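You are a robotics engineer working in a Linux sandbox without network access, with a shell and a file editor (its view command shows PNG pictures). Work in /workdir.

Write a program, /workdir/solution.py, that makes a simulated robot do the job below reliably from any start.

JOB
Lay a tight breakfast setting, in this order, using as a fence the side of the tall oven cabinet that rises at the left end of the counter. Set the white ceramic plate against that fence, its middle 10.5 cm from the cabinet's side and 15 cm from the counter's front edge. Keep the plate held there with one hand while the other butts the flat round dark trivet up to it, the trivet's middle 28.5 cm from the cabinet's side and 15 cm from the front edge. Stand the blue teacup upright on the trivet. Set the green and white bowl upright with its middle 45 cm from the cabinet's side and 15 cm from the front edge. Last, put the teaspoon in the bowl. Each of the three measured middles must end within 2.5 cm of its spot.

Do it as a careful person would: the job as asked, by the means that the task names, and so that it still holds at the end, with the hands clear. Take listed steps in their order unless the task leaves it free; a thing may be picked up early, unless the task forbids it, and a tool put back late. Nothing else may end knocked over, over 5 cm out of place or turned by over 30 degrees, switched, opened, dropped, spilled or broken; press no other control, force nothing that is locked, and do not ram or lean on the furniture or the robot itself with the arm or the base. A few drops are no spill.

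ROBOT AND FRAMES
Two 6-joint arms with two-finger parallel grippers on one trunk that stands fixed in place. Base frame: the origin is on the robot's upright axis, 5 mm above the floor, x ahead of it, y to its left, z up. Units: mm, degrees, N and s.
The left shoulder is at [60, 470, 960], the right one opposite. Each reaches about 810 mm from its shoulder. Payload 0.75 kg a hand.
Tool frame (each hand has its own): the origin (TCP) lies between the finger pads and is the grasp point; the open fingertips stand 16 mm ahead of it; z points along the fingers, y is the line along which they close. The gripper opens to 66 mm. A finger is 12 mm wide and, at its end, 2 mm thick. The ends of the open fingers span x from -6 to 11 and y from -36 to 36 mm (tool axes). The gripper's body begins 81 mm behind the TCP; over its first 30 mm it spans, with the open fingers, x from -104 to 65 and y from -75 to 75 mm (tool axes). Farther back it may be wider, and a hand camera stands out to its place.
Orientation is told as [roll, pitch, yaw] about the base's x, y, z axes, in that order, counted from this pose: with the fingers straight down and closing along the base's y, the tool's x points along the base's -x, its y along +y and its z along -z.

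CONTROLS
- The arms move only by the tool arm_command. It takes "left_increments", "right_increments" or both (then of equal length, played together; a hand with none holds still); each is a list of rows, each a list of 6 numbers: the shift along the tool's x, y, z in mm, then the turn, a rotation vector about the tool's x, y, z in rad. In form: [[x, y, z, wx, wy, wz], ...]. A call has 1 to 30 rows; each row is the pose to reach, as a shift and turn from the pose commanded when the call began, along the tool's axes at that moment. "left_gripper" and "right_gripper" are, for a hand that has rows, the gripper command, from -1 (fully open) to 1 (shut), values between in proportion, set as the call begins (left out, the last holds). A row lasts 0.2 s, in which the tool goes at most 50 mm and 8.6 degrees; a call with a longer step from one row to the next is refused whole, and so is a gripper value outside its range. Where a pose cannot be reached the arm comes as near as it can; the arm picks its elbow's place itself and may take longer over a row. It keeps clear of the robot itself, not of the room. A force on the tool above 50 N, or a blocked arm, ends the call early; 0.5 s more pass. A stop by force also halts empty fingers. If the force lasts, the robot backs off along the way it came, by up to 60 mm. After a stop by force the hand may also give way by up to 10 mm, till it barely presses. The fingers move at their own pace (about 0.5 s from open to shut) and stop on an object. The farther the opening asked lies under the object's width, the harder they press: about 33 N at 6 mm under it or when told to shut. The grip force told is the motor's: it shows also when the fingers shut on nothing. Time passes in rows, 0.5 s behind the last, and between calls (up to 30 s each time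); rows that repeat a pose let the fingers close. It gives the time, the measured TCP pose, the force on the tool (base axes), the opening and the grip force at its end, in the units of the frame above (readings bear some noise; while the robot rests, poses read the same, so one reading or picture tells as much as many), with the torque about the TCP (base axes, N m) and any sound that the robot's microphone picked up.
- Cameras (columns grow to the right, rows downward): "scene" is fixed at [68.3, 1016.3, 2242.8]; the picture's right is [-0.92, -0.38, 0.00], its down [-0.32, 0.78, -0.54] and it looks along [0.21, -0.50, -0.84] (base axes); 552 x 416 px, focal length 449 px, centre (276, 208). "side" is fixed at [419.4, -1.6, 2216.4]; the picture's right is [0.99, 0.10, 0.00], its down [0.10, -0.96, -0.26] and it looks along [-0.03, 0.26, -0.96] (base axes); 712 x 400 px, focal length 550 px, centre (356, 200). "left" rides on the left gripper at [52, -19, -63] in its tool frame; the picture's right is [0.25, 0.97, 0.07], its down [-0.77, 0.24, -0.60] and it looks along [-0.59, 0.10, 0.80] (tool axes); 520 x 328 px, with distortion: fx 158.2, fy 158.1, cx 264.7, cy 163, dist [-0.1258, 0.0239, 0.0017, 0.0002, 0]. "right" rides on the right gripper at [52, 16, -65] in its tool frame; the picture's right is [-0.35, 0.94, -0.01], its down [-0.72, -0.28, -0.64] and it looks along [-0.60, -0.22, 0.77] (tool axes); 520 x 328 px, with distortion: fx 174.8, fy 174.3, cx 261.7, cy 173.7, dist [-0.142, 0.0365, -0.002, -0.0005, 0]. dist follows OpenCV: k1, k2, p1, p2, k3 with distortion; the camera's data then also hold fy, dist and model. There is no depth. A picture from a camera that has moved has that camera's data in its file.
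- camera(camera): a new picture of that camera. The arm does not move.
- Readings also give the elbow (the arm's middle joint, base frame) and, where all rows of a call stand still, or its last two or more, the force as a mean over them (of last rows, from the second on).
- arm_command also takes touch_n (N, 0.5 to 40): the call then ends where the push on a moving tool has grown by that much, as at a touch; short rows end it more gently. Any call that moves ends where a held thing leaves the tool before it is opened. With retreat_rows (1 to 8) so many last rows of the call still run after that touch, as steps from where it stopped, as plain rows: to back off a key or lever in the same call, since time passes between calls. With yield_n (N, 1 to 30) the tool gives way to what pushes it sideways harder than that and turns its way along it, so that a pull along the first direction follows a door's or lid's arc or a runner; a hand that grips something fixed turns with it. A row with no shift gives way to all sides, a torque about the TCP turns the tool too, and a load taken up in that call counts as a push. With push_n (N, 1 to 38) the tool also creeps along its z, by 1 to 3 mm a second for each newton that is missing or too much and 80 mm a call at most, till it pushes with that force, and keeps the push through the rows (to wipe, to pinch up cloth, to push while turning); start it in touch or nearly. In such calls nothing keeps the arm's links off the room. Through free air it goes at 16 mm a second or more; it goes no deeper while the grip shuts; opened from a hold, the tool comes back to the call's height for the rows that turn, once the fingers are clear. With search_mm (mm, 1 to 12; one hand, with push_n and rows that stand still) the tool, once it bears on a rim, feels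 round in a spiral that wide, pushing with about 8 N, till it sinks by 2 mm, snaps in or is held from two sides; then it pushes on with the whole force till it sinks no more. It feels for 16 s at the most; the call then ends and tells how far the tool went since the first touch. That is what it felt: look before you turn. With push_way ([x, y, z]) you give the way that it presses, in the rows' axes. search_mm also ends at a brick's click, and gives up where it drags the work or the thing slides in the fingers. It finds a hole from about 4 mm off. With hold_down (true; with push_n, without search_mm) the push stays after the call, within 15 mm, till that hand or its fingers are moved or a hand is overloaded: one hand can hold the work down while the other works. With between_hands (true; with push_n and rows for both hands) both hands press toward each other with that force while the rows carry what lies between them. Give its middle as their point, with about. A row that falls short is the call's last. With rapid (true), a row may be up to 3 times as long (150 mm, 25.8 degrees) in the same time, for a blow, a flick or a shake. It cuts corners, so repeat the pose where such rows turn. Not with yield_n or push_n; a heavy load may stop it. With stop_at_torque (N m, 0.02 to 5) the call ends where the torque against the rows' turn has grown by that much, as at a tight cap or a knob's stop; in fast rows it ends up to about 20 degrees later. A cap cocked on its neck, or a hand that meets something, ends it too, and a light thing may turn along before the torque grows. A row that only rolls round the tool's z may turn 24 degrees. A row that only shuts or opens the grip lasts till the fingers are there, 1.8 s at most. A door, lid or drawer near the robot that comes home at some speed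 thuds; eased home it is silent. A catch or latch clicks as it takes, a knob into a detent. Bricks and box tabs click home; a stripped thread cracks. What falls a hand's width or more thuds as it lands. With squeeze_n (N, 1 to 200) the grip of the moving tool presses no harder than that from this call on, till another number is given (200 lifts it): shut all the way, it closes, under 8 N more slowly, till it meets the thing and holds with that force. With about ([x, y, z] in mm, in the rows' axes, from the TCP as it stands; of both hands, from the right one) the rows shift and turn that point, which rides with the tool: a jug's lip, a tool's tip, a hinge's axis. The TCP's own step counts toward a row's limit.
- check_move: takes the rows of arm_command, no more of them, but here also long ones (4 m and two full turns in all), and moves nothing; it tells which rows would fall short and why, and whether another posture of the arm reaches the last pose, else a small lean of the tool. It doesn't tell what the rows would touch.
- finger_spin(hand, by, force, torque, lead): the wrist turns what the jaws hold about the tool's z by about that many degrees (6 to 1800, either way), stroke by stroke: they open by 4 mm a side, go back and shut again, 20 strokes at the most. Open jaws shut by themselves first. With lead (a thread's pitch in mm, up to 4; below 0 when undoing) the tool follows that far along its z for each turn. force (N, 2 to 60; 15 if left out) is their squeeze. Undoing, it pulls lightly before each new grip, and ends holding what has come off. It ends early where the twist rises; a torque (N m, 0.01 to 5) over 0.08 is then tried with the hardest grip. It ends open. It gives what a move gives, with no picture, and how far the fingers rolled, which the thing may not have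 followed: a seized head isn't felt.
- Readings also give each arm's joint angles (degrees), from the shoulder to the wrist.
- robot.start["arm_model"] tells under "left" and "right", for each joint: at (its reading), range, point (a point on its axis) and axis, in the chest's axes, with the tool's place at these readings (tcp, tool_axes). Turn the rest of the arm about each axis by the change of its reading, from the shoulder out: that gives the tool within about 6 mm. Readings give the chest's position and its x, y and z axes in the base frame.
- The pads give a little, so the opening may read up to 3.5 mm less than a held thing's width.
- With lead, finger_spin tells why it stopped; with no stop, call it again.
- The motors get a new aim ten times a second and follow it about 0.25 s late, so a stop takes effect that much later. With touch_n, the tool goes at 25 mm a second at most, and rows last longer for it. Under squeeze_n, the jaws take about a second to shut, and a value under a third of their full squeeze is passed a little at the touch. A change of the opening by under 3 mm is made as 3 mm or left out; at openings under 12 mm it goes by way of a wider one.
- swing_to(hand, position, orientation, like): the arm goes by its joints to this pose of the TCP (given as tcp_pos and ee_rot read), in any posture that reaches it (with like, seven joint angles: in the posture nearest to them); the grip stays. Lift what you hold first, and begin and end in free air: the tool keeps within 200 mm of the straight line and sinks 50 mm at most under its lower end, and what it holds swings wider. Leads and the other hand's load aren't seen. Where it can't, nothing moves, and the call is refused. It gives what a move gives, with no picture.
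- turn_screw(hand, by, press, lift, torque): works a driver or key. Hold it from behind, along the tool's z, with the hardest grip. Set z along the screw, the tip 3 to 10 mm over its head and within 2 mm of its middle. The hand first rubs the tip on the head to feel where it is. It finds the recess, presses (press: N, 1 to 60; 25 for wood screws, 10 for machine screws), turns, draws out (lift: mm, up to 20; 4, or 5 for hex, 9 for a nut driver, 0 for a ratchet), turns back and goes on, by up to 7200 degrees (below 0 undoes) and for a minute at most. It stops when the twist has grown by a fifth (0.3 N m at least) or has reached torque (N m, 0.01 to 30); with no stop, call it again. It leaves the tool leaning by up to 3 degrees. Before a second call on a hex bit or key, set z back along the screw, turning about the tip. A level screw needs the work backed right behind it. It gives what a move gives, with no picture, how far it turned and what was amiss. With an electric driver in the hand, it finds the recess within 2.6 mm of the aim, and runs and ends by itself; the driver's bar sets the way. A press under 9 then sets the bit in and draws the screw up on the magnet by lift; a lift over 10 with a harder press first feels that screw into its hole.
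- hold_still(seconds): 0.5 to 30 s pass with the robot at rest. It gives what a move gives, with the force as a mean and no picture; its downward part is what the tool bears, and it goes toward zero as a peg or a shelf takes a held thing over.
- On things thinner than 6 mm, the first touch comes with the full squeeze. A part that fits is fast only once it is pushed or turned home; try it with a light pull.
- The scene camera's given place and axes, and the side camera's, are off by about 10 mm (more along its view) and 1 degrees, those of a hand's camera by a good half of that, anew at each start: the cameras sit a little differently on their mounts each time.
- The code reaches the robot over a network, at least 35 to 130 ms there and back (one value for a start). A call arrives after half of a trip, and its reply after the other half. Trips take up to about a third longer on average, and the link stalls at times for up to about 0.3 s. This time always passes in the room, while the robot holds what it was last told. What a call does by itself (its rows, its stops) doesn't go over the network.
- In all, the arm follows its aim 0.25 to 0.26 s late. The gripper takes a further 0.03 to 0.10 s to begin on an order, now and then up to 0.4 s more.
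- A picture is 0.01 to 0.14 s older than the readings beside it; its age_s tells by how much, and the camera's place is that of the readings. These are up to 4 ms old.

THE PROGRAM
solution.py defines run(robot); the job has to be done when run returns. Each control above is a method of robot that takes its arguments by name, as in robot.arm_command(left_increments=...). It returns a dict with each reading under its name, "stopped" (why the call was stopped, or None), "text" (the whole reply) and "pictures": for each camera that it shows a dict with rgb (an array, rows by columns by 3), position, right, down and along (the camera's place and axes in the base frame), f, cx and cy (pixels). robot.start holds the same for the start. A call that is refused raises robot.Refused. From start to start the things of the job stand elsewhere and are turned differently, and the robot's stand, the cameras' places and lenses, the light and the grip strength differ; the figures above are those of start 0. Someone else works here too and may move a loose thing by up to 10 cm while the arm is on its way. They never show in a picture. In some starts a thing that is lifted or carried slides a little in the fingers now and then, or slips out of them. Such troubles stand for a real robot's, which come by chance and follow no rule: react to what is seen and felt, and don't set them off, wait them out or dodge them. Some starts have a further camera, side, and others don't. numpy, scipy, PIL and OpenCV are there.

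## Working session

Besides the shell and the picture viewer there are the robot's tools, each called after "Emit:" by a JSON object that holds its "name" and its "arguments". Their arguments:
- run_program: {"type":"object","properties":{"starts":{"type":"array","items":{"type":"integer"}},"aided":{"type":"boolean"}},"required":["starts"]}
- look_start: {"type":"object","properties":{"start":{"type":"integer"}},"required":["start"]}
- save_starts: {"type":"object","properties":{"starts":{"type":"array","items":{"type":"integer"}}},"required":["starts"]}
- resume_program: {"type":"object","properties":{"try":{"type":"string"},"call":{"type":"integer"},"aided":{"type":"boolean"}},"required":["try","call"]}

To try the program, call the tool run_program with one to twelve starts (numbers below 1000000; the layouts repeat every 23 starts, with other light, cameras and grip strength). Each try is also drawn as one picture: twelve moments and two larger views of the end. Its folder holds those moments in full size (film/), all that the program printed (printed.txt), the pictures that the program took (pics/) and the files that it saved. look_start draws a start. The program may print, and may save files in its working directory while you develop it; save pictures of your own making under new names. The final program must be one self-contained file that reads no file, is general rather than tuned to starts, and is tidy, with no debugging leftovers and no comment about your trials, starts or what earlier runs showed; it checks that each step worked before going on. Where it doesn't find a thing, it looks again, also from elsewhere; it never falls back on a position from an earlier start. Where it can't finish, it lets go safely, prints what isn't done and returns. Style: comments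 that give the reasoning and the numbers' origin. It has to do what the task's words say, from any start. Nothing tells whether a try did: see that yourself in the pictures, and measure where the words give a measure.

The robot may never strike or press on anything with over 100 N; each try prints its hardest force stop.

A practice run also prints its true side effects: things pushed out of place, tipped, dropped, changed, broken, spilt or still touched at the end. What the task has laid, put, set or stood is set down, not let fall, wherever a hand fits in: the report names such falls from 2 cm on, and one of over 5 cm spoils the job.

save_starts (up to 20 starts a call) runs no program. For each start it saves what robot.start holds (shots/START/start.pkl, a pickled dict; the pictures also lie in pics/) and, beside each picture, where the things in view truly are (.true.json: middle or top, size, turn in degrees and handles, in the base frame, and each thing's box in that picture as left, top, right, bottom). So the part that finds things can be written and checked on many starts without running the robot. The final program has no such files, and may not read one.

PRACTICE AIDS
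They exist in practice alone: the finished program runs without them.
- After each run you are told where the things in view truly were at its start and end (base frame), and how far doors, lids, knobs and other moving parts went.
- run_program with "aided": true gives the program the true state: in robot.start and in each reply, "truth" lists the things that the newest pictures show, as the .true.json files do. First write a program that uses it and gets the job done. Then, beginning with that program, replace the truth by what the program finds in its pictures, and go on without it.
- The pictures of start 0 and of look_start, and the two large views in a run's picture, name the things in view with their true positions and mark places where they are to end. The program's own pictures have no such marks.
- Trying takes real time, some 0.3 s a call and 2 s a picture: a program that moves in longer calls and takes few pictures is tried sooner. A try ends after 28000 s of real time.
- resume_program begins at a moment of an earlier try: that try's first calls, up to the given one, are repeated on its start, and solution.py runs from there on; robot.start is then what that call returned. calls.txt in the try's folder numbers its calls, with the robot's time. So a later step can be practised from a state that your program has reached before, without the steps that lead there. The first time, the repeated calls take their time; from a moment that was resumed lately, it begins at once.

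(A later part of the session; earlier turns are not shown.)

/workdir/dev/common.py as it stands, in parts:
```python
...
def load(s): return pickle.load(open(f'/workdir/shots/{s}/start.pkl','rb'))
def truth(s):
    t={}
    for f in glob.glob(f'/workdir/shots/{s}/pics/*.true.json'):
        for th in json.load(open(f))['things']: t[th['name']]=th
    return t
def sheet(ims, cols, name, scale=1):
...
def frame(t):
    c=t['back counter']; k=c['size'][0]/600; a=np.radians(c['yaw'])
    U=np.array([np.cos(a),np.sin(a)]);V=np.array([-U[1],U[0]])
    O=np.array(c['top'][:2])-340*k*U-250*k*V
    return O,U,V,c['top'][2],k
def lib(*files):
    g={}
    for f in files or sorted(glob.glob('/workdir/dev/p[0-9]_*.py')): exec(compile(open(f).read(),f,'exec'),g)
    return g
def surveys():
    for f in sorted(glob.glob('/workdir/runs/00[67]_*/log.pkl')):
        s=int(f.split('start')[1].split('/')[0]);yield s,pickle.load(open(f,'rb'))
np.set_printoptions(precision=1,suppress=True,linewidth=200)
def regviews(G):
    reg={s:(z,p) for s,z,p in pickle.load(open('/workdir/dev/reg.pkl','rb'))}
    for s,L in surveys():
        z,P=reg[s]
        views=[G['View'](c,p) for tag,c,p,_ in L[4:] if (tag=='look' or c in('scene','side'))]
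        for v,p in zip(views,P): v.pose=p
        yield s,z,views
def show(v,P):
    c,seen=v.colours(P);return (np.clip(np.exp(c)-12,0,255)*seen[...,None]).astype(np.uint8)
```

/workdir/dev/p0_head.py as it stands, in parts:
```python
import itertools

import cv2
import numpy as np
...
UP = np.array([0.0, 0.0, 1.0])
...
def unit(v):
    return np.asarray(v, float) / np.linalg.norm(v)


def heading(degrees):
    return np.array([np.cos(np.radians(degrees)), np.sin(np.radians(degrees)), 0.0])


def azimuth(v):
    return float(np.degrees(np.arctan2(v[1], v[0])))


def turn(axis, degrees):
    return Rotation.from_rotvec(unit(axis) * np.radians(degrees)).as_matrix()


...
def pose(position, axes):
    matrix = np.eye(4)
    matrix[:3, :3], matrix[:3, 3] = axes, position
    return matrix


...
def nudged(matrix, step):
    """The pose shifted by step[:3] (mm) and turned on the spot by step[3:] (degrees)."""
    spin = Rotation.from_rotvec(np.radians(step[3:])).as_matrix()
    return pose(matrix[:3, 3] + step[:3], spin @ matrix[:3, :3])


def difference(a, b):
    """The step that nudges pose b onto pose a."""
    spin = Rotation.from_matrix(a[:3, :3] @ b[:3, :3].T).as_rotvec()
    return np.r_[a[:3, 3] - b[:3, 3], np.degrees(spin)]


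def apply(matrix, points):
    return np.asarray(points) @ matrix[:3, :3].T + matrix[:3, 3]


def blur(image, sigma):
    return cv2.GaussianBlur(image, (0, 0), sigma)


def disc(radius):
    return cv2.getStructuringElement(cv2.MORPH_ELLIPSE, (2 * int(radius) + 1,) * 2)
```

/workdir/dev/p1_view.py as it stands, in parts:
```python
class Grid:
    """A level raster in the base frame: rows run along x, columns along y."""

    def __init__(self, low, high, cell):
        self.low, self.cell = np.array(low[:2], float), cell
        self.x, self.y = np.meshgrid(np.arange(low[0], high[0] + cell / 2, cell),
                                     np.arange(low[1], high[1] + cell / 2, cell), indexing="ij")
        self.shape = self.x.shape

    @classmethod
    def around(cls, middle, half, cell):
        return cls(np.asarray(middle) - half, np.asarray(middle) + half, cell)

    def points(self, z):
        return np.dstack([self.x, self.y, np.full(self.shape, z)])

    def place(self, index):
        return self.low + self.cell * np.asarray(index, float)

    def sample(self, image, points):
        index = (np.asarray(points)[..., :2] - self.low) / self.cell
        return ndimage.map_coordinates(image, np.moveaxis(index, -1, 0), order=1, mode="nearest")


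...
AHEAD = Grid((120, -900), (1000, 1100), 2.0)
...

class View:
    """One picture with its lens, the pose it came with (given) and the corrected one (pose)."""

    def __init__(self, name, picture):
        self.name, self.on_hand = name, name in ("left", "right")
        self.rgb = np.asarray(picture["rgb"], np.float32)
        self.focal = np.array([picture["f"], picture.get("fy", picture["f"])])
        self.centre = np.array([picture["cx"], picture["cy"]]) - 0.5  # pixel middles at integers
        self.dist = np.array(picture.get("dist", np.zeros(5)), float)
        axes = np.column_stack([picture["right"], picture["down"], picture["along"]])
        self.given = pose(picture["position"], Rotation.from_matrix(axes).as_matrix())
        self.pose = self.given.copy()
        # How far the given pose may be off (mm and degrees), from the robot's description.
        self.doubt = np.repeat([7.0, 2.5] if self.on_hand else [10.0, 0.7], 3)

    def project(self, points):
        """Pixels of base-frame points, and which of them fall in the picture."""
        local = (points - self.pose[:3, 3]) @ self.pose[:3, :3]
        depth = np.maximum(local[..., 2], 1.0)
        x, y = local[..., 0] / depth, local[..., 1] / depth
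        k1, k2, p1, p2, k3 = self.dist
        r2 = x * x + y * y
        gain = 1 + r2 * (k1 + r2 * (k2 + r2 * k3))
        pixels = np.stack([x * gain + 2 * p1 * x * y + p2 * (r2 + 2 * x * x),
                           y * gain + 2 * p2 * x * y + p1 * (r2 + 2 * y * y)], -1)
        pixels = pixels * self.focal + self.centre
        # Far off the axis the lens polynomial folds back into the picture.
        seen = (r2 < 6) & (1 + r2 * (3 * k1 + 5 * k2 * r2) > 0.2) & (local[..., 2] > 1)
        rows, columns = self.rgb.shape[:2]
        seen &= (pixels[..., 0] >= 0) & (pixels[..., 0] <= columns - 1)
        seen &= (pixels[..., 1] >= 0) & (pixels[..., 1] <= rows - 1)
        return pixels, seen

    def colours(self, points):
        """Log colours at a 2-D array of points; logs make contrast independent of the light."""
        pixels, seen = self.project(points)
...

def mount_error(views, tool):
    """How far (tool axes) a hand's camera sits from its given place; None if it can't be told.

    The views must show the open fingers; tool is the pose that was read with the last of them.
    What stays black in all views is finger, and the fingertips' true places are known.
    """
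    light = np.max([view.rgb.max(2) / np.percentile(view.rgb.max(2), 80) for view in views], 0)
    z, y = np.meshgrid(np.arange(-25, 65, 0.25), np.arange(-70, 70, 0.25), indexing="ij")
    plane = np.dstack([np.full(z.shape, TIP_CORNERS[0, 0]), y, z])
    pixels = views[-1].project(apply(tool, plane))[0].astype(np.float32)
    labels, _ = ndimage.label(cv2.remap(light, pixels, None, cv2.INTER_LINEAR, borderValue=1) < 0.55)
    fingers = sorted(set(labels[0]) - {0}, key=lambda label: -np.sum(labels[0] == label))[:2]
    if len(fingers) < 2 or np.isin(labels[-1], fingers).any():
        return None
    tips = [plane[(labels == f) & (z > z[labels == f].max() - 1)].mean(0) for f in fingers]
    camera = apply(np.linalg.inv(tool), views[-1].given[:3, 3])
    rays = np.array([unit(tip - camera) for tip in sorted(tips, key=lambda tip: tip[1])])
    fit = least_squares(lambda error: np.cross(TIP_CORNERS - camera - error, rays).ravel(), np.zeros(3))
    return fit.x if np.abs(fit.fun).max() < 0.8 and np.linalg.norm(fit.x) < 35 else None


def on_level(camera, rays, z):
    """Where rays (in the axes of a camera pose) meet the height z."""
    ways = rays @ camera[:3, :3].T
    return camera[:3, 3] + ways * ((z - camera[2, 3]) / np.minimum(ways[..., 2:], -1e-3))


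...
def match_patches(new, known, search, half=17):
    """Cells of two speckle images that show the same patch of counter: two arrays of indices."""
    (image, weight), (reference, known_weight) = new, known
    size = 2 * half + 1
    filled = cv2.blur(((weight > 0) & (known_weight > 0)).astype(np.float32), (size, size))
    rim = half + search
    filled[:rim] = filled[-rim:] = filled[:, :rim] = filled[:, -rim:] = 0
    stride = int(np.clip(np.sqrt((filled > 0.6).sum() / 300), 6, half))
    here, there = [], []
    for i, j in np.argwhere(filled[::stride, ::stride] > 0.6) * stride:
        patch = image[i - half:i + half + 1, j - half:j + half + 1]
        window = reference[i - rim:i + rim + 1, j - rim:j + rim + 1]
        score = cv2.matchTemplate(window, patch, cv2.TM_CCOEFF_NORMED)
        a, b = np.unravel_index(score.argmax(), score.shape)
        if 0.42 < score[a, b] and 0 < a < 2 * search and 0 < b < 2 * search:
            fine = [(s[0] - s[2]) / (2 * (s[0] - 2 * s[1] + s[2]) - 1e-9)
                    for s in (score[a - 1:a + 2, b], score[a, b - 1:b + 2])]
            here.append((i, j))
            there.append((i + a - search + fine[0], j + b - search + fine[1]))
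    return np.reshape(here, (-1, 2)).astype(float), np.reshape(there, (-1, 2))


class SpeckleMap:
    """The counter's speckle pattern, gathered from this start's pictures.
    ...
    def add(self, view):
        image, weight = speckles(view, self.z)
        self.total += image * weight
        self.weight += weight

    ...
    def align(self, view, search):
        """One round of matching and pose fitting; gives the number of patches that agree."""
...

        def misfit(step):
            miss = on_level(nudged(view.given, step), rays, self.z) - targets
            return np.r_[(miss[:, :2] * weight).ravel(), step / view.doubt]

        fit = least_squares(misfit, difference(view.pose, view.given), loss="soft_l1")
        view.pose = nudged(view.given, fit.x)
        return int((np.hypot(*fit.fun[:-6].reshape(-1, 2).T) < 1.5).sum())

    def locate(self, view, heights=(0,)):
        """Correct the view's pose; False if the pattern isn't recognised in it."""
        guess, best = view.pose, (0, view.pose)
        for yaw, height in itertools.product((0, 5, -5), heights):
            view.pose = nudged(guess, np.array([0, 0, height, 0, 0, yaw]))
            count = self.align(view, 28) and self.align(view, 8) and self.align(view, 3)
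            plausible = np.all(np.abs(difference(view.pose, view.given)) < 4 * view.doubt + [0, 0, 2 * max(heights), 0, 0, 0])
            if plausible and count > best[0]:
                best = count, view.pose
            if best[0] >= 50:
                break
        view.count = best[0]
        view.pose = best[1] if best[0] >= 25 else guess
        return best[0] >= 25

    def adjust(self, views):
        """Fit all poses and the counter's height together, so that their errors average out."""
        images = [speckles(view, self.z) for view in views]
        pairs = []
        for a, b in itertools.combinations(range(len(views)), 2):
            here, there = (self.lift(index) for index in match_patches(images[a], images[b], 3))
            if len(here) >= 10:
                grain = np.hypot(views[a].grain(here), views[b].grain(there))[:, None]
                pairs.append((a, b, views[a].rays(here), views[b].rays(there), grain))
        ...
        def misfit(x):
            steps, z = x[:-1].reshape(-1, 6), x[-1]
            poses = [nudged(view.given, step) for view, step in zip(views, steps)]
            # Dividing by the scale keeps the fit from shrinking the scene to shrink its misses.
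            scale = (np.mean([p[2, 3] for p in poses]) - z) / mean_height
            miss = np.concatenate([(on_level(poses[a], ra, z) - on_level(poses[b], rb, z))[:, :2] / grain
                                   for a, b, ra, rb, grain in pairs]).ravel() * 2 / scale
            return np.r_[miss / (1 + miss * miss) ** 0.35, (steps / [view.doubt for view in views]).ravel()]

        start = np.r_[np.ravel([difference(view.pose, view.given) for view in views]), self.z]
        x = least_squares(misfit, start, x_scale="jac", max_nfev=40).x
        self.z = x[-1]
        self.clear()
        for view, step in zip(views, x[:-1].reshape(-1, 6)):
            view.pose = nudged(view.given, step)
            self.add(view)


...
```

```bash
cd /workdir/dev; cp p1_view.py old_p1.txt; python3 - <<'E'
s=open('p1_view.py').read()
a=s.index('class View:');b=s.index('    def project(')
s=s[:a]+'''class View:
    """One picture with its lens and pose.

    given is the pose that was told for what carries the camera (the tool, or a fixed camera
    itself), mount the camera's pose on it, and error the step from given to the truth.
    """

    def __init__(self, name, picture, tool=None):
        self.name, self.on_hand = name, tool is not None
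        self.rgb = np.asarray(picture["rgb"], np.float32)
        self.focal = np.array([picture["f"], picture.get("fy", picture["f"])])
        self.centre = np.array([picture["cx"], picture["cy"]]) - 0.5  # pixel middles at integers
        self.dist = np.array(picture.get("dist", np.zeros(5)), float)
        axes = np.column_stack([picture["right"], picture["down"], picture["along"]])
        self.pose = pose(picture["position"], Rotation.from_matrix(axes).as_matrix())
        self.given = tool if self.on_hand else self.pose
        self.mount = np.linalg.inv(self.given) @ self.pose
        self.error = np.zeros(6)
        # The usual size of that error (mm and degrees), from the robot's description.
        self.doubt = np.repeat([4.0, 2.5] if self.on_hand else [10.0, 0.7], 3)

    def pose_with(self, error):
        return nudged(self.given, error) @ self.mount

    def correct(self, error):
        self.error, self.pose = error, self.pose_with(error)

'''+s[b:]
s=s.replace('def mount_error(views, tool):','def mount_error(views):').replace('''    The views must show the open fingers; tool is the pose that was read with the last of them.
    What stays black in all views is finger, and the fingertips' true places are known.''','''    The views must show the open fingers. What stays black in all of them is finger, and the
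    fingertips' true places are known.''').replace("apply(tool, plane)","apply(views[-1].given, plane)").replace("apply(np.linalg.inv(tool), views[-1].given[:3, 3])","views[-1].mount[:3, 3]")
s=s.replace('''        def misfit(step):
            miss = on_level(nudged(view.given, step), rays, self.z) - targets
            return np.r_[(miss[:, :2] * weight).ravel(), step / view.doubt]

        fit = least_squares(misfit, difference(view.pose, view.given), loss="soft_l1")
        view.pose = nudged(view.given, fit.x)
''','''        def misfit(error):
            miss = on_level(view.pose_with(error), rays, self.z) - targets
            return np.r_[(miss[:, :2] * weight).ravel(), error / view.doubt]

        fit = least_squares(misfit, view.error, loss="soft_l1")
        view.correct(fit.x)
''')
a=s.index('    def locate(');b=s.index('    def adjust(')
s=s[:a]+'''    def locate(self, view):
        """Correct the view's pose; False if the pattern isn't recognised in it."""
        guess, best = view.error, (0, view.error)
        for yaw in (0, 5, -5):  # patches only match while they are turned by a few degrees
            view.correct(guess + [0, 0, 0, 0, 0, yaw])
            count = self.align(view, 28) and self.align(view, 8) and self.align(view, 3)
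            if count > best[0] and (count >= 50 or np.all(np.abs(view.error) < 5 * view.doubt)):
                best = count, view.error
            if best[0] >= 50:
                break
        view.count = best[0]
        view.correct(best[1] if best[0] >= 25 else guess)
        return best[0] >= 25

'''+s[b:]
s=s.replace("steps, z = x[:-1]","errors, z = x[:-1]").replace("[nudged(view.given, step) for view, step in zip(views, steps)]","[view.pose_with(error) for view, error in zip(views, errors)]").replace("(steps / [view.doubt","(errors / [view.doubt").replace("difference(view.pose, view.given) for view in views","view.error for view in views").replace('''        for view, step in zip(views, x[:-1].reshape(-1, 6)):
            view.pose = nudged(view.given, step)''','''        for view, error in zip(views, x[:-1].reshape(-1, 6)):
            view.correct(error)''')
open('p1_view.py','w').write(s)
c=open('common.py').read()
a=c.index('def regviews');b=c.index('def show')
c=c[:a]+'''def mkviews(G,L):
    R=G['Rotation']
    def mk(c,p,r): return G['View'](c,p,G['pose'](r[c+'_tcp_pos'],R.from_euler('xyz',r[c+'_ee_rot'],degrees=True).as_matrix()@G['FINGERS_DOWN']) if c in('left','right') else None)
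    vs=[mk(c,p,r) for tag,c,p,r in L]
    for h in('left','right'):
        e=G['mount_error']([v for v in vs if v.name==h])
        for v in vs:
            if v.name==h and e is not None: v.mount=G['shifted'](v.mount,e);v.correct(v.error)
    return [v for v,l in list(zip(vs,L))[4:] if l[0]=='look' or not v.on_hand]
def regviews(G):
    reg={s:(z,p) for s,z,p in pickle.load(open('/workdir/dev/reg.pkl','rb'))}
    for s,L in surveys():
        z,P=reg[s];views=mkviews(G,L)
        for v,p in zip(views,P): v.correct(p)
        yield s,z,views
'''+c[b:]
open('common.py','w').write(c)
E
cat > t8.py <<'E'
from common import *
import time
G=lib();globals().update(G)
data=[]
for noside in (1,0):
  D=[]
  for s,L in surveys():
    t0=time.time();O,U,V,z,k=frame(truth(s));allv=mkviews(G,L);views=[v for v in allv if not(noside and v.name=='side')]
    hand=[v for v in views if v.on_hand]
    m=SpeckleMap(912.);first=hand[1];m.add(first);done=[first]
    todo=[v for v in views[::-1] if v is not first]
    for rnd in range(2):
      for v in list(todo):
        if m.locate(v): done.append(v);todo.remove(v);m.adjust(done)
    m.adjust(done);D.append(m.z-z)
    print(s,f'dz {m.z-z:.1f}',[getattr(v,'count',0) for v in views],f'{time.time()-t0:.1f}s',end=' | ')
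    if not noside:data.append((s,m.z,[v.error for v in views]))
  print('\n',np.mean(D),np.std(D))
pickle.dump(data,open('reg.pkl','wb'))
E
python3 t8.py
cat > t17.py <<'E'
from common import *
G=lib();globals().update(G)
ims=[]
for s,z,views in regviews(G):
    c=np.array(truth(s)['teaspoon']['centre']);g=Grid.around(c,110,1.5)
    for i in (0,1,4): ims.append(show(views[i],g.points(z+6))[::-1,::-1])
sheet(ims,9,'v/a.png')
E
python3 t17.py
```

```text
0 dz 2.3 [121, 238, 0, 103] 5.7s | 19 dz -1.9 [120, 243, 0, 75] 5.4s | 33 dz -0.0 [187, 172, 0, 126] 5.9s | 11 dz 2.2 [122, 181, 0, 61] 5.5s | 13 dz -0.2 [125, 146, 0, 71] 5.9s | 14 dz -2.9 [198, 159, 0, 132] 5.9s | 16 dz -3.2 [228, 217, 0, 191] 5.9s | 18 dz -3.9 [177, 222, 0, 117] 5.8s | 2 dz -0.6 [173, 201, 0, 96] 5.3s | 35 dz -0.2 [182, 170, 0, 139] 5.5s | 4 dz -1.1 [187, 237, 0, 72] 5.4s | 5 dz 0.1 [184, 214, 0, 187] 6.0s | 6 dz -1.8 [156, 249, 0, 77] 5.7s | 7 dz -1.1 [224, 184, 0, 206] 5.9s | 8 dz -1.6 [185, 227, 0, 153] 6.1s | 
 -0.9306976992192707 1.7067776254378617
0 dz 1.2 [137, 222, 238, 0, 103] 9.1s | 19 dz -1.6 [144, 221, 243, 0, 75] 7.4s | 33 dz -1.6 [250, 218, 172, 0, 126] 7.4s | 11 dz 0.5 [180, 163, 181, 0, 61] 7.4s | 13 dz -0.7 [168, 140, 146, 0, 71] 7.7s | 14 dz -1.9 [214, 161, 159, 0, 132] 7.8s | 16 dz -3.4 [198, 189, 217, 0, 191] 7.6s | 18 dz -2.2 [180, 163, 222, 0, 117] 7.7s | 2 dz -0.2 [202, 154, 201, 0, 96] 7.2s | 35 dz 0.0 [257, 196, 170, 0, 139] 7.5s | 4 dz 0.2 [214, 194, 237, 0, 72] 7.3s | 5 dz 0.5 [158, 210, 214, 0, 187] 7.7s | 6 dz -1.9 [199, 159, 249, 0, 77] 7.9s | 7 dz -1.3 [299, 259, 184, 0, 206] 7.8s | 8 dz 0.2 [200, 185, 227, 0, 153] 7.9s | 
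 -0.8018618023560975 1.2373907633067027
```

View /workdir/dev/v/a.png

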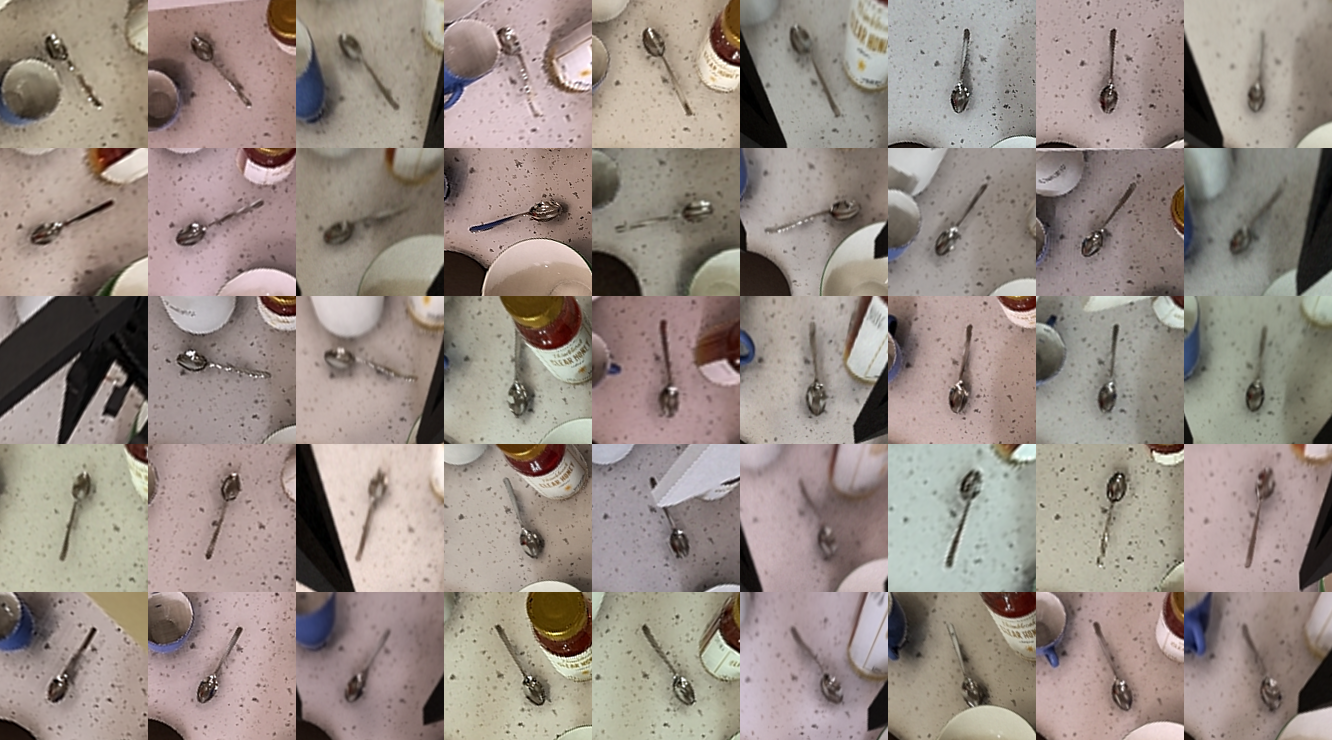

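```bash
cd /workdir/dev; cat > p2_find.py <<'E'
@dataclass
class Thing:
    """Something seen: the middle of its foot, its size, and where its handle points."""
    place: np.ndarray
    radius: float
    height: float
    score: float
    handle: np.ndarray = None


@dataclass
class Counter:
    """The corner of the front edge and the fence, and the ways to the right and to the back."""
    corner: np.ndarray
    right: np.ndarray
    back: np.ndarray

    def at(self, from_fence, from_edge, height=0.0):
        return self.corner + from_fence * self.right + from_edge * self.back + height * UP

    def measure(self, points):
        return (points - self.corner) @ np.column_stack([self.right, self.back, UP])


def correlate(image, kernel):
    return cv2.filter2D(np.ascontiguousarray(image, np.float32), -1, kernel.astype(np.float32))


def offsets(reach, cell):
    """A kernel's cells as complex numbers x + iy, in mm from its middle."""
    line = cell * np.arange(-int(reach / cell), int(reach / cell) + 1)
    return line[:, None] + 1j * line


def mean_over(image, mask):
    return correlate(image, mask / mask.sum())


def edges(view, grid, z):
    """A view laid on the height z: its edges, its log colours and where it shows anything.

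    An edge is its slope squared as a complex number, so dark-to-light and light-to-dark count
    alike. Its strength levels off at about 1 % a cell, as white rims on the counter are faint.
    """
    colours, seen = view.colours(grid.points(z))
    colours = blur(colours, 0.9)
    slope = (cv2.Sobel(colours, -1, 0, 1) + 1j * cv2.Sobel(colours, -1, 1, 0)) / 8
    square = (slope * slope).mean(2)
    seen = cv2.erode(seen.astype(np.float32), disc(3))
    return square / (np.abs(square) + 0.012 ** 2) * seen, colours - view.white, seen


def darkness(colours):
    """0 for the counter and the crockery, 1 for the trivet and the robot."""
    return np.clip((-0.55 - colours.max(-1)) / 0.35, 0, 1)


def blueness(colours):
    """0 for all that is grey, teal or black, 1 for the cup's glaze."""
    tint = np.minimum(colours[..., 2] - colours[..., 1], 0.7 * (colours[..., 2] - colours[..., 0]))
    return np.clip((tint - 0.2) / 0.15, 0, 1) * (colours[..., 2] > -1.1)


def find_line(views, z, near, normal, span, length, yaws):
    """The first long, straight edge on the counter's level, going from near along normal.

    Gives a point on it and its normal. Lines farther out are drawers, floor tiles or panels.
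    """
    fields, _, seen = zip(*(edges(view, AHEAD, z) for view in views))
    field, seen = sum(fields), sum(seen)
    distances, along = np.arange(*span, 1.0), np.arange(*length, 3.0)
    normals = [turn(UP, yaw) @ normal for yaw in yaws]
    scores = []
    for n in normals:
        points = near + distances[:, None, None] * n + along[:, None] * np.cross(n, UP)
        fit = (AHEAD.sample(field, points) * complex(n[0], -n[1]) ** 2).real
        scores.append(fit.mean(1) / (AHEAD.sample(seen, points).mean(1) + 0.5))
    scores = np.array(scores)
    scores -= ndimage.minimum_filter1d(scores, 9, axis=1, origin=4)  # shadows set in gradually
    row = scores.max(1).argmax()
    profile = scores[row]
    peaks = (profile == ndimage.maximum_filter1d(profile, 7)) & (profile > max(0.1, 0.5 * profile.max()))
    DEBUG['line'] = profile
    if not peaks.any():
        return None
    return near + distances[peaks.argmax()] * normals[row], normals[row]


def find_counter(views, z, plate):
    edge = find_line(views, z, plate.place, heading(180), (40, 330), (-450, 250), np.arange(-14, 14, 0.25))
    if edge is None:
        return None
    back = -edge[1]
    fence = find_line(views, z, edge[0], np.cross(UP, back), (90, 480), (0, 330), np.arange(-1, 1.1, 0.5))
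    return fence and Counter(fence[0], np.cross(back, UP), back)


# Rim radius and height. Bowls come in several sizes, about 0.91 times as high as their radius.
RIMS = {"plate": [(r, 20.0) for r in (95.0, 97.0, 99.0, 101.0, 103.0)],
        "trivet": [(r, 9.0) for r in (72.0, 75.0, 78.0)],
        "cup": [(r, 62.0 * r / 42) for r in (40.0, 42.0, 44.0)],
        "bowl": [(r, 0.91 * r) for r in np.arange(65.0, 84, 2)]}


def looks_like(name, colours, seen, radius, cell):
    """From 0 to 1: whether the colours in and round a rim of this radius suit the thing."""
    away = np.abs(offsets(radius + 32, cell))
    inside, around = away < radius - 8, (away > radius + 2) & (away < radius + 32)
    if name == "trivet":
        return mean_over(darkness(colours) * seen, inside) / (mean_over(seen, inside) + 0.02)
    plain = 1 - mean_over(np.clip(np.ptp(colours, axis=2) / 0.2 - 1.5, 0, 1) * seen, inside)
    if name == "cup":
        return plain * np.clip(0.4 + mean_over(blueness(colours) * seen, around) / 0.03, 0, 1)
    return plain


def find_round(name, views, z, grid):
    """The best fitting rim of this kind of thing, standing on the height z, in all views at once."""
    best = None
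    for radius, height in RIMS[name]:
        spokes = offsets(radius + 6, grid.cell)
        ring = np.exp(-0.5 * ((np.abs(spokes) - radius) / 1.6) ** 2)
        kernel = ring / ring.sum() * np.exp(2j * np.angle(spokes))
        fit, shown = 0.0, 0.35  # a glimpse of a third of a rim shall count as half a find
        for view in views:
            field, colours, seen = edges(view, grid, z + height)
            if name != "trivet":
                seen = seen * (1 - cv2.erode(darkness(colours), disc(2)))
            rim = correlate(field.real * seen, kernel.real) + correlate(field.imag * seen, kernel.imag)
            fit = fit + rim * looks_like(name, colours, seen, radius, grid.cell)
            shown = shown + mean_over(seen, ring)
        score, place = grid.peak(fit / shown)
        DEBUG[name] = fit / shown if best is None else np.maximum(DEBUG[name], fit / shown)
        if best is None or score > best.score:
            best = Thing(np.r_[place, z], radius, height, score)
    return best


def find_handle(views, cup):
    """Where the cup's handle points: the side on which there is blue beside the cup's outline."""
    ways = np.array([heading(a) for a in range(0, 360, 5)])
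    loop = np.array([(50, 52), (58, 52), (65, 46), (66, 38), (62, 28), (54, 21)])  # radius, height
    points = cup.place + ways[:, None] * loop[:, :1] + loop[:, 1:] * UP
    votes = np.zeros(len(ways))
    for view in views:
        colours, seen = view.colours(points)
        colours -= view.white
        blue, eye = blueness(colours), view.pose[:3, 3]
        for share in np.linspace(0, 1, 7):  # sight lines that meet the cup itself tell nothing
            middle = cup.place + share * cup.height * UP
            crossing = eye + (points - eye) * ((middle[2] - eye[2]) / (points[..., 2:] - eye[2]))
            seen &= np.linalg.norm(crossing - middle, axis=-1) > cup.radius * (0.85 + 0.25 * share)
        votes += (seen * (blue - 0.4 * (1 - blue) * (1 - darkness(colours)))).sum(1)
    return ways[ndimage.gaussian_filter1d(votes, 1.5, mode="wrap").argmax()]


def find_spoon(views, z, grid):
    """The spoon: an oval head and a thin handle that both stand out from what lies beside them."""
    total, shown = 0.0, 0.2
    for view in views:
        colours, seen = view.colours(grid.points(z + 6))
        seen = seen * (1 - cv2.dilate(cv2.erode(darkness(colours - view.white), disc(7)), disc(10)))
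        grey = np.clip(blur(colours.mean(2), 0.6) * 80 - 195, 0, 255).astype(np.uint8)
        below = (cv2.medianBlur(grey, 31).astype(np.float32) - grey) / 80
        total = total + seen * np.clip(np.maximum(below, -below - 0.05) / 0.25, 0, 1)
        shown = shown + seen
    contrast = total / shown

    def rate(length, yaw):
        cells = offsets(length / 2 + 14, grid.cell) * np.exp(-1j * np.radians(yaw)) * 140 / length
        along, across = cells.real, cells.imag  # for a 140 mm spoon, whose head is 44 by 29 mm
        oval = np.hypot((along + 48) / 22, across / 14.5)
        head = mean_over(contrast, oval < 1) - mean_over(contrast, (oval > 1.2) & (oval < 1.7))
        stem = (along > -20) & (along < 68)
        flanks = [mean_over(contrast, stem & (np.abs(across - side) < 4)) for side in (-12, 12)]
        handle = mean_over(contrast, stem & (np.abs(across) < 3.5)) - np.maximum(*flanks)
        M = np.sqrt(np.maximum(head, 0) * np.maximum(handle, 0))
        DEBUG['spoon'] = np.maximum(DEBUG['spoon'], M)
        score, place = grid.peak(np.sqrt(np.maximum(head, 0) * np.maximum(handle, 0)))
        return Thing(np.r_[place, z], length / 2, 14.0, score, heading(yaw))

    DEBUG['spoon'] = 0
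    rough = max((rate(140, yaw) for yaw in range(0, 360, 6)), key=lambda spoon: spoon.score)
    return max((rate(length, azimuth(rough.handle) + yaw) for length in (130, 140, 150) for yaw in (-2, 0, 2)),
               key=lambda spoon: spoon.score)


E
python3 - <<'E'
s=open('p0_head.py').read()
s=s.replace("import itertools\n","import itertools\nfrom dataclasses import dataclass, replace\n").replace("UP = np","DEBUG = {}\nUP = np")
open('p0_head.py','w').write(s)
s=open('p1_view.py').read()
s=s.replace('''    def sample(self''','''    def peak(self, image):
        """An image's highest value, and its place to a fraction of a cell."""
        i, j = np.add(np.unravel_index(image[1:-1, 1:-1].argmax(), np.subtract(self.shape, 2)), 1)
        return float(image[i, j]), self.place((i + crest(image[i - 1:i + 2, j]), j + crest(image[i, j - 1:j + 2])))

    def sample(self''')
s=s.replace('''class Grid:''','''def crest(three):
    """Where the parabola through three neighbouring values is highest, from the middle one."""
    return np.clip((three[0] - three[2]) / (2 * (three[0] - 2 * three[1] + three[2]) - 1e-9), -1, 1)


class Grid:''')
s=s.replace('''            fine = [(s[0] - s[2]) / (2 * (s[0] - 2 * s[1] + s[2]) - 1e-9)
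                    for s in (score[a - 1:a + 2, b], score[a, b - 1:b + 2])]
''','').replace("(i + a - search + fine[0], j + b - search + fine[1])","(i + a - search + crest(score[a - 1:a + 2, b]),\n                          j + b - search + crest(score[a, b - 1:b + 2]))")
s=s.replace('''        self.error = np.zeros(6)
''','''        self.error = np.zeros(6)
        self.white = np.log(np.percentile(self.rgb, 75, axis=(0, 1)) + 12)  # until the counter is known
''')
s=s.replace('''        view.correct(fit.x)
''','''        view.correct(fit.x)
        view.white = np.median(view.colours(targets[None])[0][0], axis=0)
''')
open('p1_view.py','w').write(s)
c=open('common.py').read()
c=c.replace("for v,p in zip(views,P): v.correct(p)","for v,(p,w) in zip(views,P): v.correct(p);v.white=w")
open('common.py','w').write(c)
t=open('t8.py').read().replace("[v.error for v","[(v.error,v.white) for v").replace("(1,0)","(0,)").replace("m.adjust(done);D","m.align(first,3);m.adjust(done);D")
open('t8.py','w').write(t)
E
python3 t8.py >/dev/null
cat > t18.py <<'E'
from common import *
import time
G=lib();globals().update(G)
N={'plate':'side plate','trivet':'round trivet','cup':'teacup','bowl':'cereal bowl','spoon':'teaspoon'}
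wrap=lambda a:(a+180)%360-180
for sel in ((0,1,2,3,4),(2,3,4)):
  for s,z,views in regviews(G):
    views=[views[i] for i in sel];t=truth(s);O,U,V,zt,k=frame(t);out=[];t0=time.time()
    g=Grid(O+[-80,-1000],O+[560,80],2.)
    F={n:find_spoon(views,z,g) if n=='spoon' else find_round(n,views,z,g) for n in N}
    C=find_counter(views,z,F['plate'])
    if not C: print(s,'no counter');continue
    for n,f in F.items():
        c=np.array(t[N[n]]['centre'][:2]);x=''
        if n=='cup':
            h=unit(np.array(t[N[n]]['handles'][0][:2])-c);c=c-13*h;x=f" {wrap(azimuth(find_handle(views,f))-azimuth(h)):.0f}°"
        if n=='spoon': x=f" {wrap(azimuth(-f.handle)-t[N[n]]['yaw']):.0f}°"
        far=np.hypot(g.x-c[0],g.y-c[1])>(100 if n=='spoon' else 45)
        e=C.measure(f.place)[:2]-[(c-O)@U,(c-O)@V]
        out.append(f"{n} {f.score:.2f}/{DEBUG[n][far].max():.2f} {e[0]:.0f},{e[1]:.0f}{x}")
    print(s,f"yaw {azimuth(C.back)-azimuth(V):.1f}",*out,f'{time.time()-t0:.0f}s',sep=' | ')
E
python3 t18.py
```

```text
0 | yaw 0.5 | plate 0.65/0.36 -0,1 | trivet 0.86/0.16 1,0 | cup 0.57/0.17 -2,0 -3° | bowl 0.73/0.39 -3,-2 | spoon 0.64/0.42 1,-1 -1° | 12s
19 | yaw -0.0 | plate 0.77/0.44 -7,-1 | trivet 0.78/0.15 -8,-3 | cup 0.61/0.19 -8,-1 3° | bowl 0.75/0.46 -5,-0 | spoon 0.53/0.53 -633,-192 -29° | 12s
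33 | yaw 0.5 | plate 0.73/0.37 -33,2 | trivet 0.84/0.20 -31,1 | cup 0.60/0.18 -34,3 -2° | bowl 0.70/0.42 -33,-0 | spoon 0.59/0.48 -30,5 0° | 12s
11 | yaw 0.2 | plate 0.65/0.39 -40,1 | trivet 0.83/0.15 -40,1 | cup 0.48/0.17 -40,-0 -1° | bowl 0.74/0.35 -44,-1 | spoon 0.61/0.49 -42,-0 -2° | 12s
13 | yaw -5.5 | plate 0.77/0.38 -186,150 | trivet 0.77/0.16 -179,169 | cup 0.58/0.15 -198,170 2° | bowl 0.73/0.28 -178,190 | spoon 0.56/0.47 -193,181 3° | 12s
14 | yaw 0.2 | plate 0.70/0.36 1,1 | trivet 0.85/0.13 4,-1 | cup 0.61/0.18 3,1 1° | bowl 0.75/0.37 3,-1 | spoon 0.58/0.49 4,0 -0° | 12s
16 | yaw -0.5 | plate 0.65/0.37 -32,3 | trivet 0.81/0.13 -29,3 | cup 0.66/0.17 -33,3 -5° | bowl 0.65/0.36 -27,5 | spoon 0.48/0.48 223,182 16° | 12s
18 | yaw -0.0 | plate 0.69/0.37 2,3 | trivet 0.82/0.13 5,2 | cup 0.61/0.15 2,4 1° | bowl 0.80/0.34 3,2 | spoon 0.49/0.49 -631,28 174° | 12s
2 | yaw 0.2 | plate 0.74/0.39 -15,-1 | trivet 0.83/0.14 -12,-1 | cup 0.52/0.20 -16,-0 3° | bowl 0.72/0.49 -17,0 | spoon 0.62/0.50 -16,-0 1° | 12s
35 | yaw -0.0 | plate 0.68/0.36 -36,4 | trivet 0.79/0.12 -37,3 | cup 0.60/0.18 -36,5 -2° | bowl 0.75/0.42 -33,6 | spoon 0.65/0.46 -35,3 2° | 12s
4 | yaw 0.2 | plate 0.71/0.39 2,8 | trivet 0.84/0.20 5,5 | cup 0.66/0.20 3,8 -1° | bowl 0.72/0.40 4,6 | spoon 0.55/0.55 -640,-95 164° | 12s
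5 | yaw -0.0 | plate 0.73/0.33 -4,-0 | trivet 0.85/0.15 -7,-0 | cup 0.42/0.18 -4,-4 -1° | bowl 0.69/0.32 -7,-2 | spoon 0.62/0.42 -6,-1 -1° | 12s
6 | yaw 0.2 | plate 0.71/0.35 -1,1 | trivet 0.68/0.14 2,-0 | cup 0.64/0.19 -2,1 -1° | bowl 0.66/0.50 -2,2 | spoon 0.59/0.49 -2,0 -2° | 12s
7 | yaw -0.0 | plate 0.64/0.39 3,3 | trivet 0.85/0.16 1,1 | cup 0.67/0.20 5,3 -1° | bowl 0.74/0.43 6,1 | spoon 0.56/0.52 4,6 2° | 12s
8 | yaw -0.5 | plate 0.74/0.39 -1,-0 | trivet 0.86/0.12 2,-1 | cup 0.65/0.19 -1,-2 -1° | bowl 0.77/0.42 -4,-2 | spoon 0.51/0.51 -622,79 154° | 12s
0 | yaw 0.5 | plate 0.62/0.45 -1,2 | trivet 0.82/0.17 1,1 | cup 0.48/0.20 -4,-4 -8° | bowl 0.61/0.37 -4,-2 | spoon 0.58/0.47 -1,-2 -1° | 8s
19 | yaw 0.2 | plate 0.68/0.54 4,1 | trivet 0.76/0.21 4,-3 | cup 0.45/0.26 2,-1 -172° | bowl 0.62/0.39 7,1 | spoon 0.56/0.45 6,1 -3° | 8s
33 | yaw 0.5 | plate 0.69/0.44 -70,3 | trivet 0.80/0.25 -68,2 | cup 0.42/0.25 -71,5 -2° | bowl 0.57/0.39 -67,4 | spoon 0.54/0.48 -66,6 0° | 8s
11 | yaw 0.5 | plate 0.59/0.43 -40,2 | trivet 0.80/0.23 -40,-1 | cup 0.38/0.20 -40,1 -1° | bowl 0.70/0.37 -41,1 | spoon 0.50/0.50 69,-306 154° | 8s
13 | yaw -0.3 | plate 0.78/0.50 -185,1 | trivet 0.76/0.20 -181,1 | cup 0.50/0.26 -185,4 7° | bowl 0.65/0.37 -181,6 | spoon 0.54/0.49 -190,3 3° | 8s
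14 | yaw 0.2 | plate 0.64/0.43 1,-2 | trivet 0.82/0.15 5,-3 | cup 0.53/0.19 3,-0 -4° | bowl 0.64/0.38 4,-3 | spoon 0.52/0.48 2,-4 -0° | 8s
16 | yaw -0.5 | plate 0.61/0.55 3,7 | trivet 0.79/0.29 5,6 | cup 0.59/0.36 2,5 -5° | bowl 0.62/0.37 10,9 | spoon 0.50/0.50 -618,-154 -78° | 8s
18 | yaw -0.0 | plate 0.62/0.55 -124,2 | trivet 0.74/0.14 -122,-0 | cup 0.54/0.22 -124,4 1° | bowl 0.71/0.37 -123,2 | spoon 0.47/0.47 97,-274 84° | 9s
2 | yaw -8.0 | plate 0.70/0.53 -2,-54 | trivet 0.74/0.19 6,-29 | cup 0.45/0.40 -26,-27 -172° | bowl 0.55/0.45 2,8 | spoon 0.55/0.51 -26,-9 1° | 9s
35 | yaw -0.0 | plate 0.65/0.36 2,3 | trivet 0.83/0.14 1,3 | cup 0.46/0.26 3,5 -2° | bowl 0.70/0.38 7,5 | spoon 0.60/0.47 2,-4 2° | 8s
4 | yaw 0.2 | plate 0.67/0.50 -72,5 | trivet 0.77/0.17 -69,1 | cup 0.44/0.31 -71,7 104° | bowl 0.58/0.41 -68,4 | spoon 0.53/0.53 -713,24 -14° | 9s
5 | yaw 0.2 | plate 0.69/0.55 -3,0 | trivet 0.83/0.18 -7,-1 | cup 0.35/0.23 -4,-3 4° | bowl 0.55/0.37 -4,-2 | spoon 0.57/0.51 -5,-2 -1° | 9s
6 | yaw 0.2 | plate 0.67/0.39 -2,3 | trivet 0.63/0.18 0,0 | cup 0.50/0.22 -3,3 -21° | bowl 0.65/0.46 -2,4 | spoon 0.52/0.48 -3,2 -2° | 9s
7 | yaw -0.0 | plate 0.56/0.44 2,1 | trivet 0.76/0.20 1,3 | cup 0.59/0.26 5,7 -1° | bowl 0.59/0.44 7,4 | spoon 0.48/0.48 -645,-5 -24° | 8s
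8 | yaw -0.5 | plate 0.70/0.60 -3,1 | trivet 0.79/0.16 -1,-1 | cup 0.53/0.23 -2,-2 -6° | bowl 0.69/0.35 -5,-1 | spoon 0.49/0.49 -618,-75 -26° | 9s
```

```bash
cd /workdir/dev; cat > t19.py <<'E'
from common import *
G=lib();globals().update(G)
ims=[];ims2=[]
for s,z,views in regviews(G):
    t=truth(s);O,U,V,zt,k=frame(t);c=np.array(t['side plate']['centre'])
    O=np.r_[O+find_round('plate',views,z,Grid.around(c,150,2.)).place[:2]-c[:2],z];U=np.r_[U,0];V=np.r_[V,0]
    P=O+np.arange(-40,50,1.5)[None,:,None]*U+np.arange(400,-60,-2.)[:,None,None]*V
    for i in (1,2,3):
        im=show(views[i],P).copy();im[-12:,27]=(255,0,0);im[:,-1]=0;ims.append(im)
    P=O+np.arange(-40,50,1.5)[None,:,None]*V+np.arange(-60,860,4.)[:,None,None]*U
    for i in (1,2,3):
        im=show(views[i],P).copy();im[-12:,27]=(255,0,0);im[:,-1]=0;ims2.append(im)
sheet(ims+[ims[0]*0]*3+ims2,24,'v/a.png')
E
python3 t19.py
```

```text
(no output)
```

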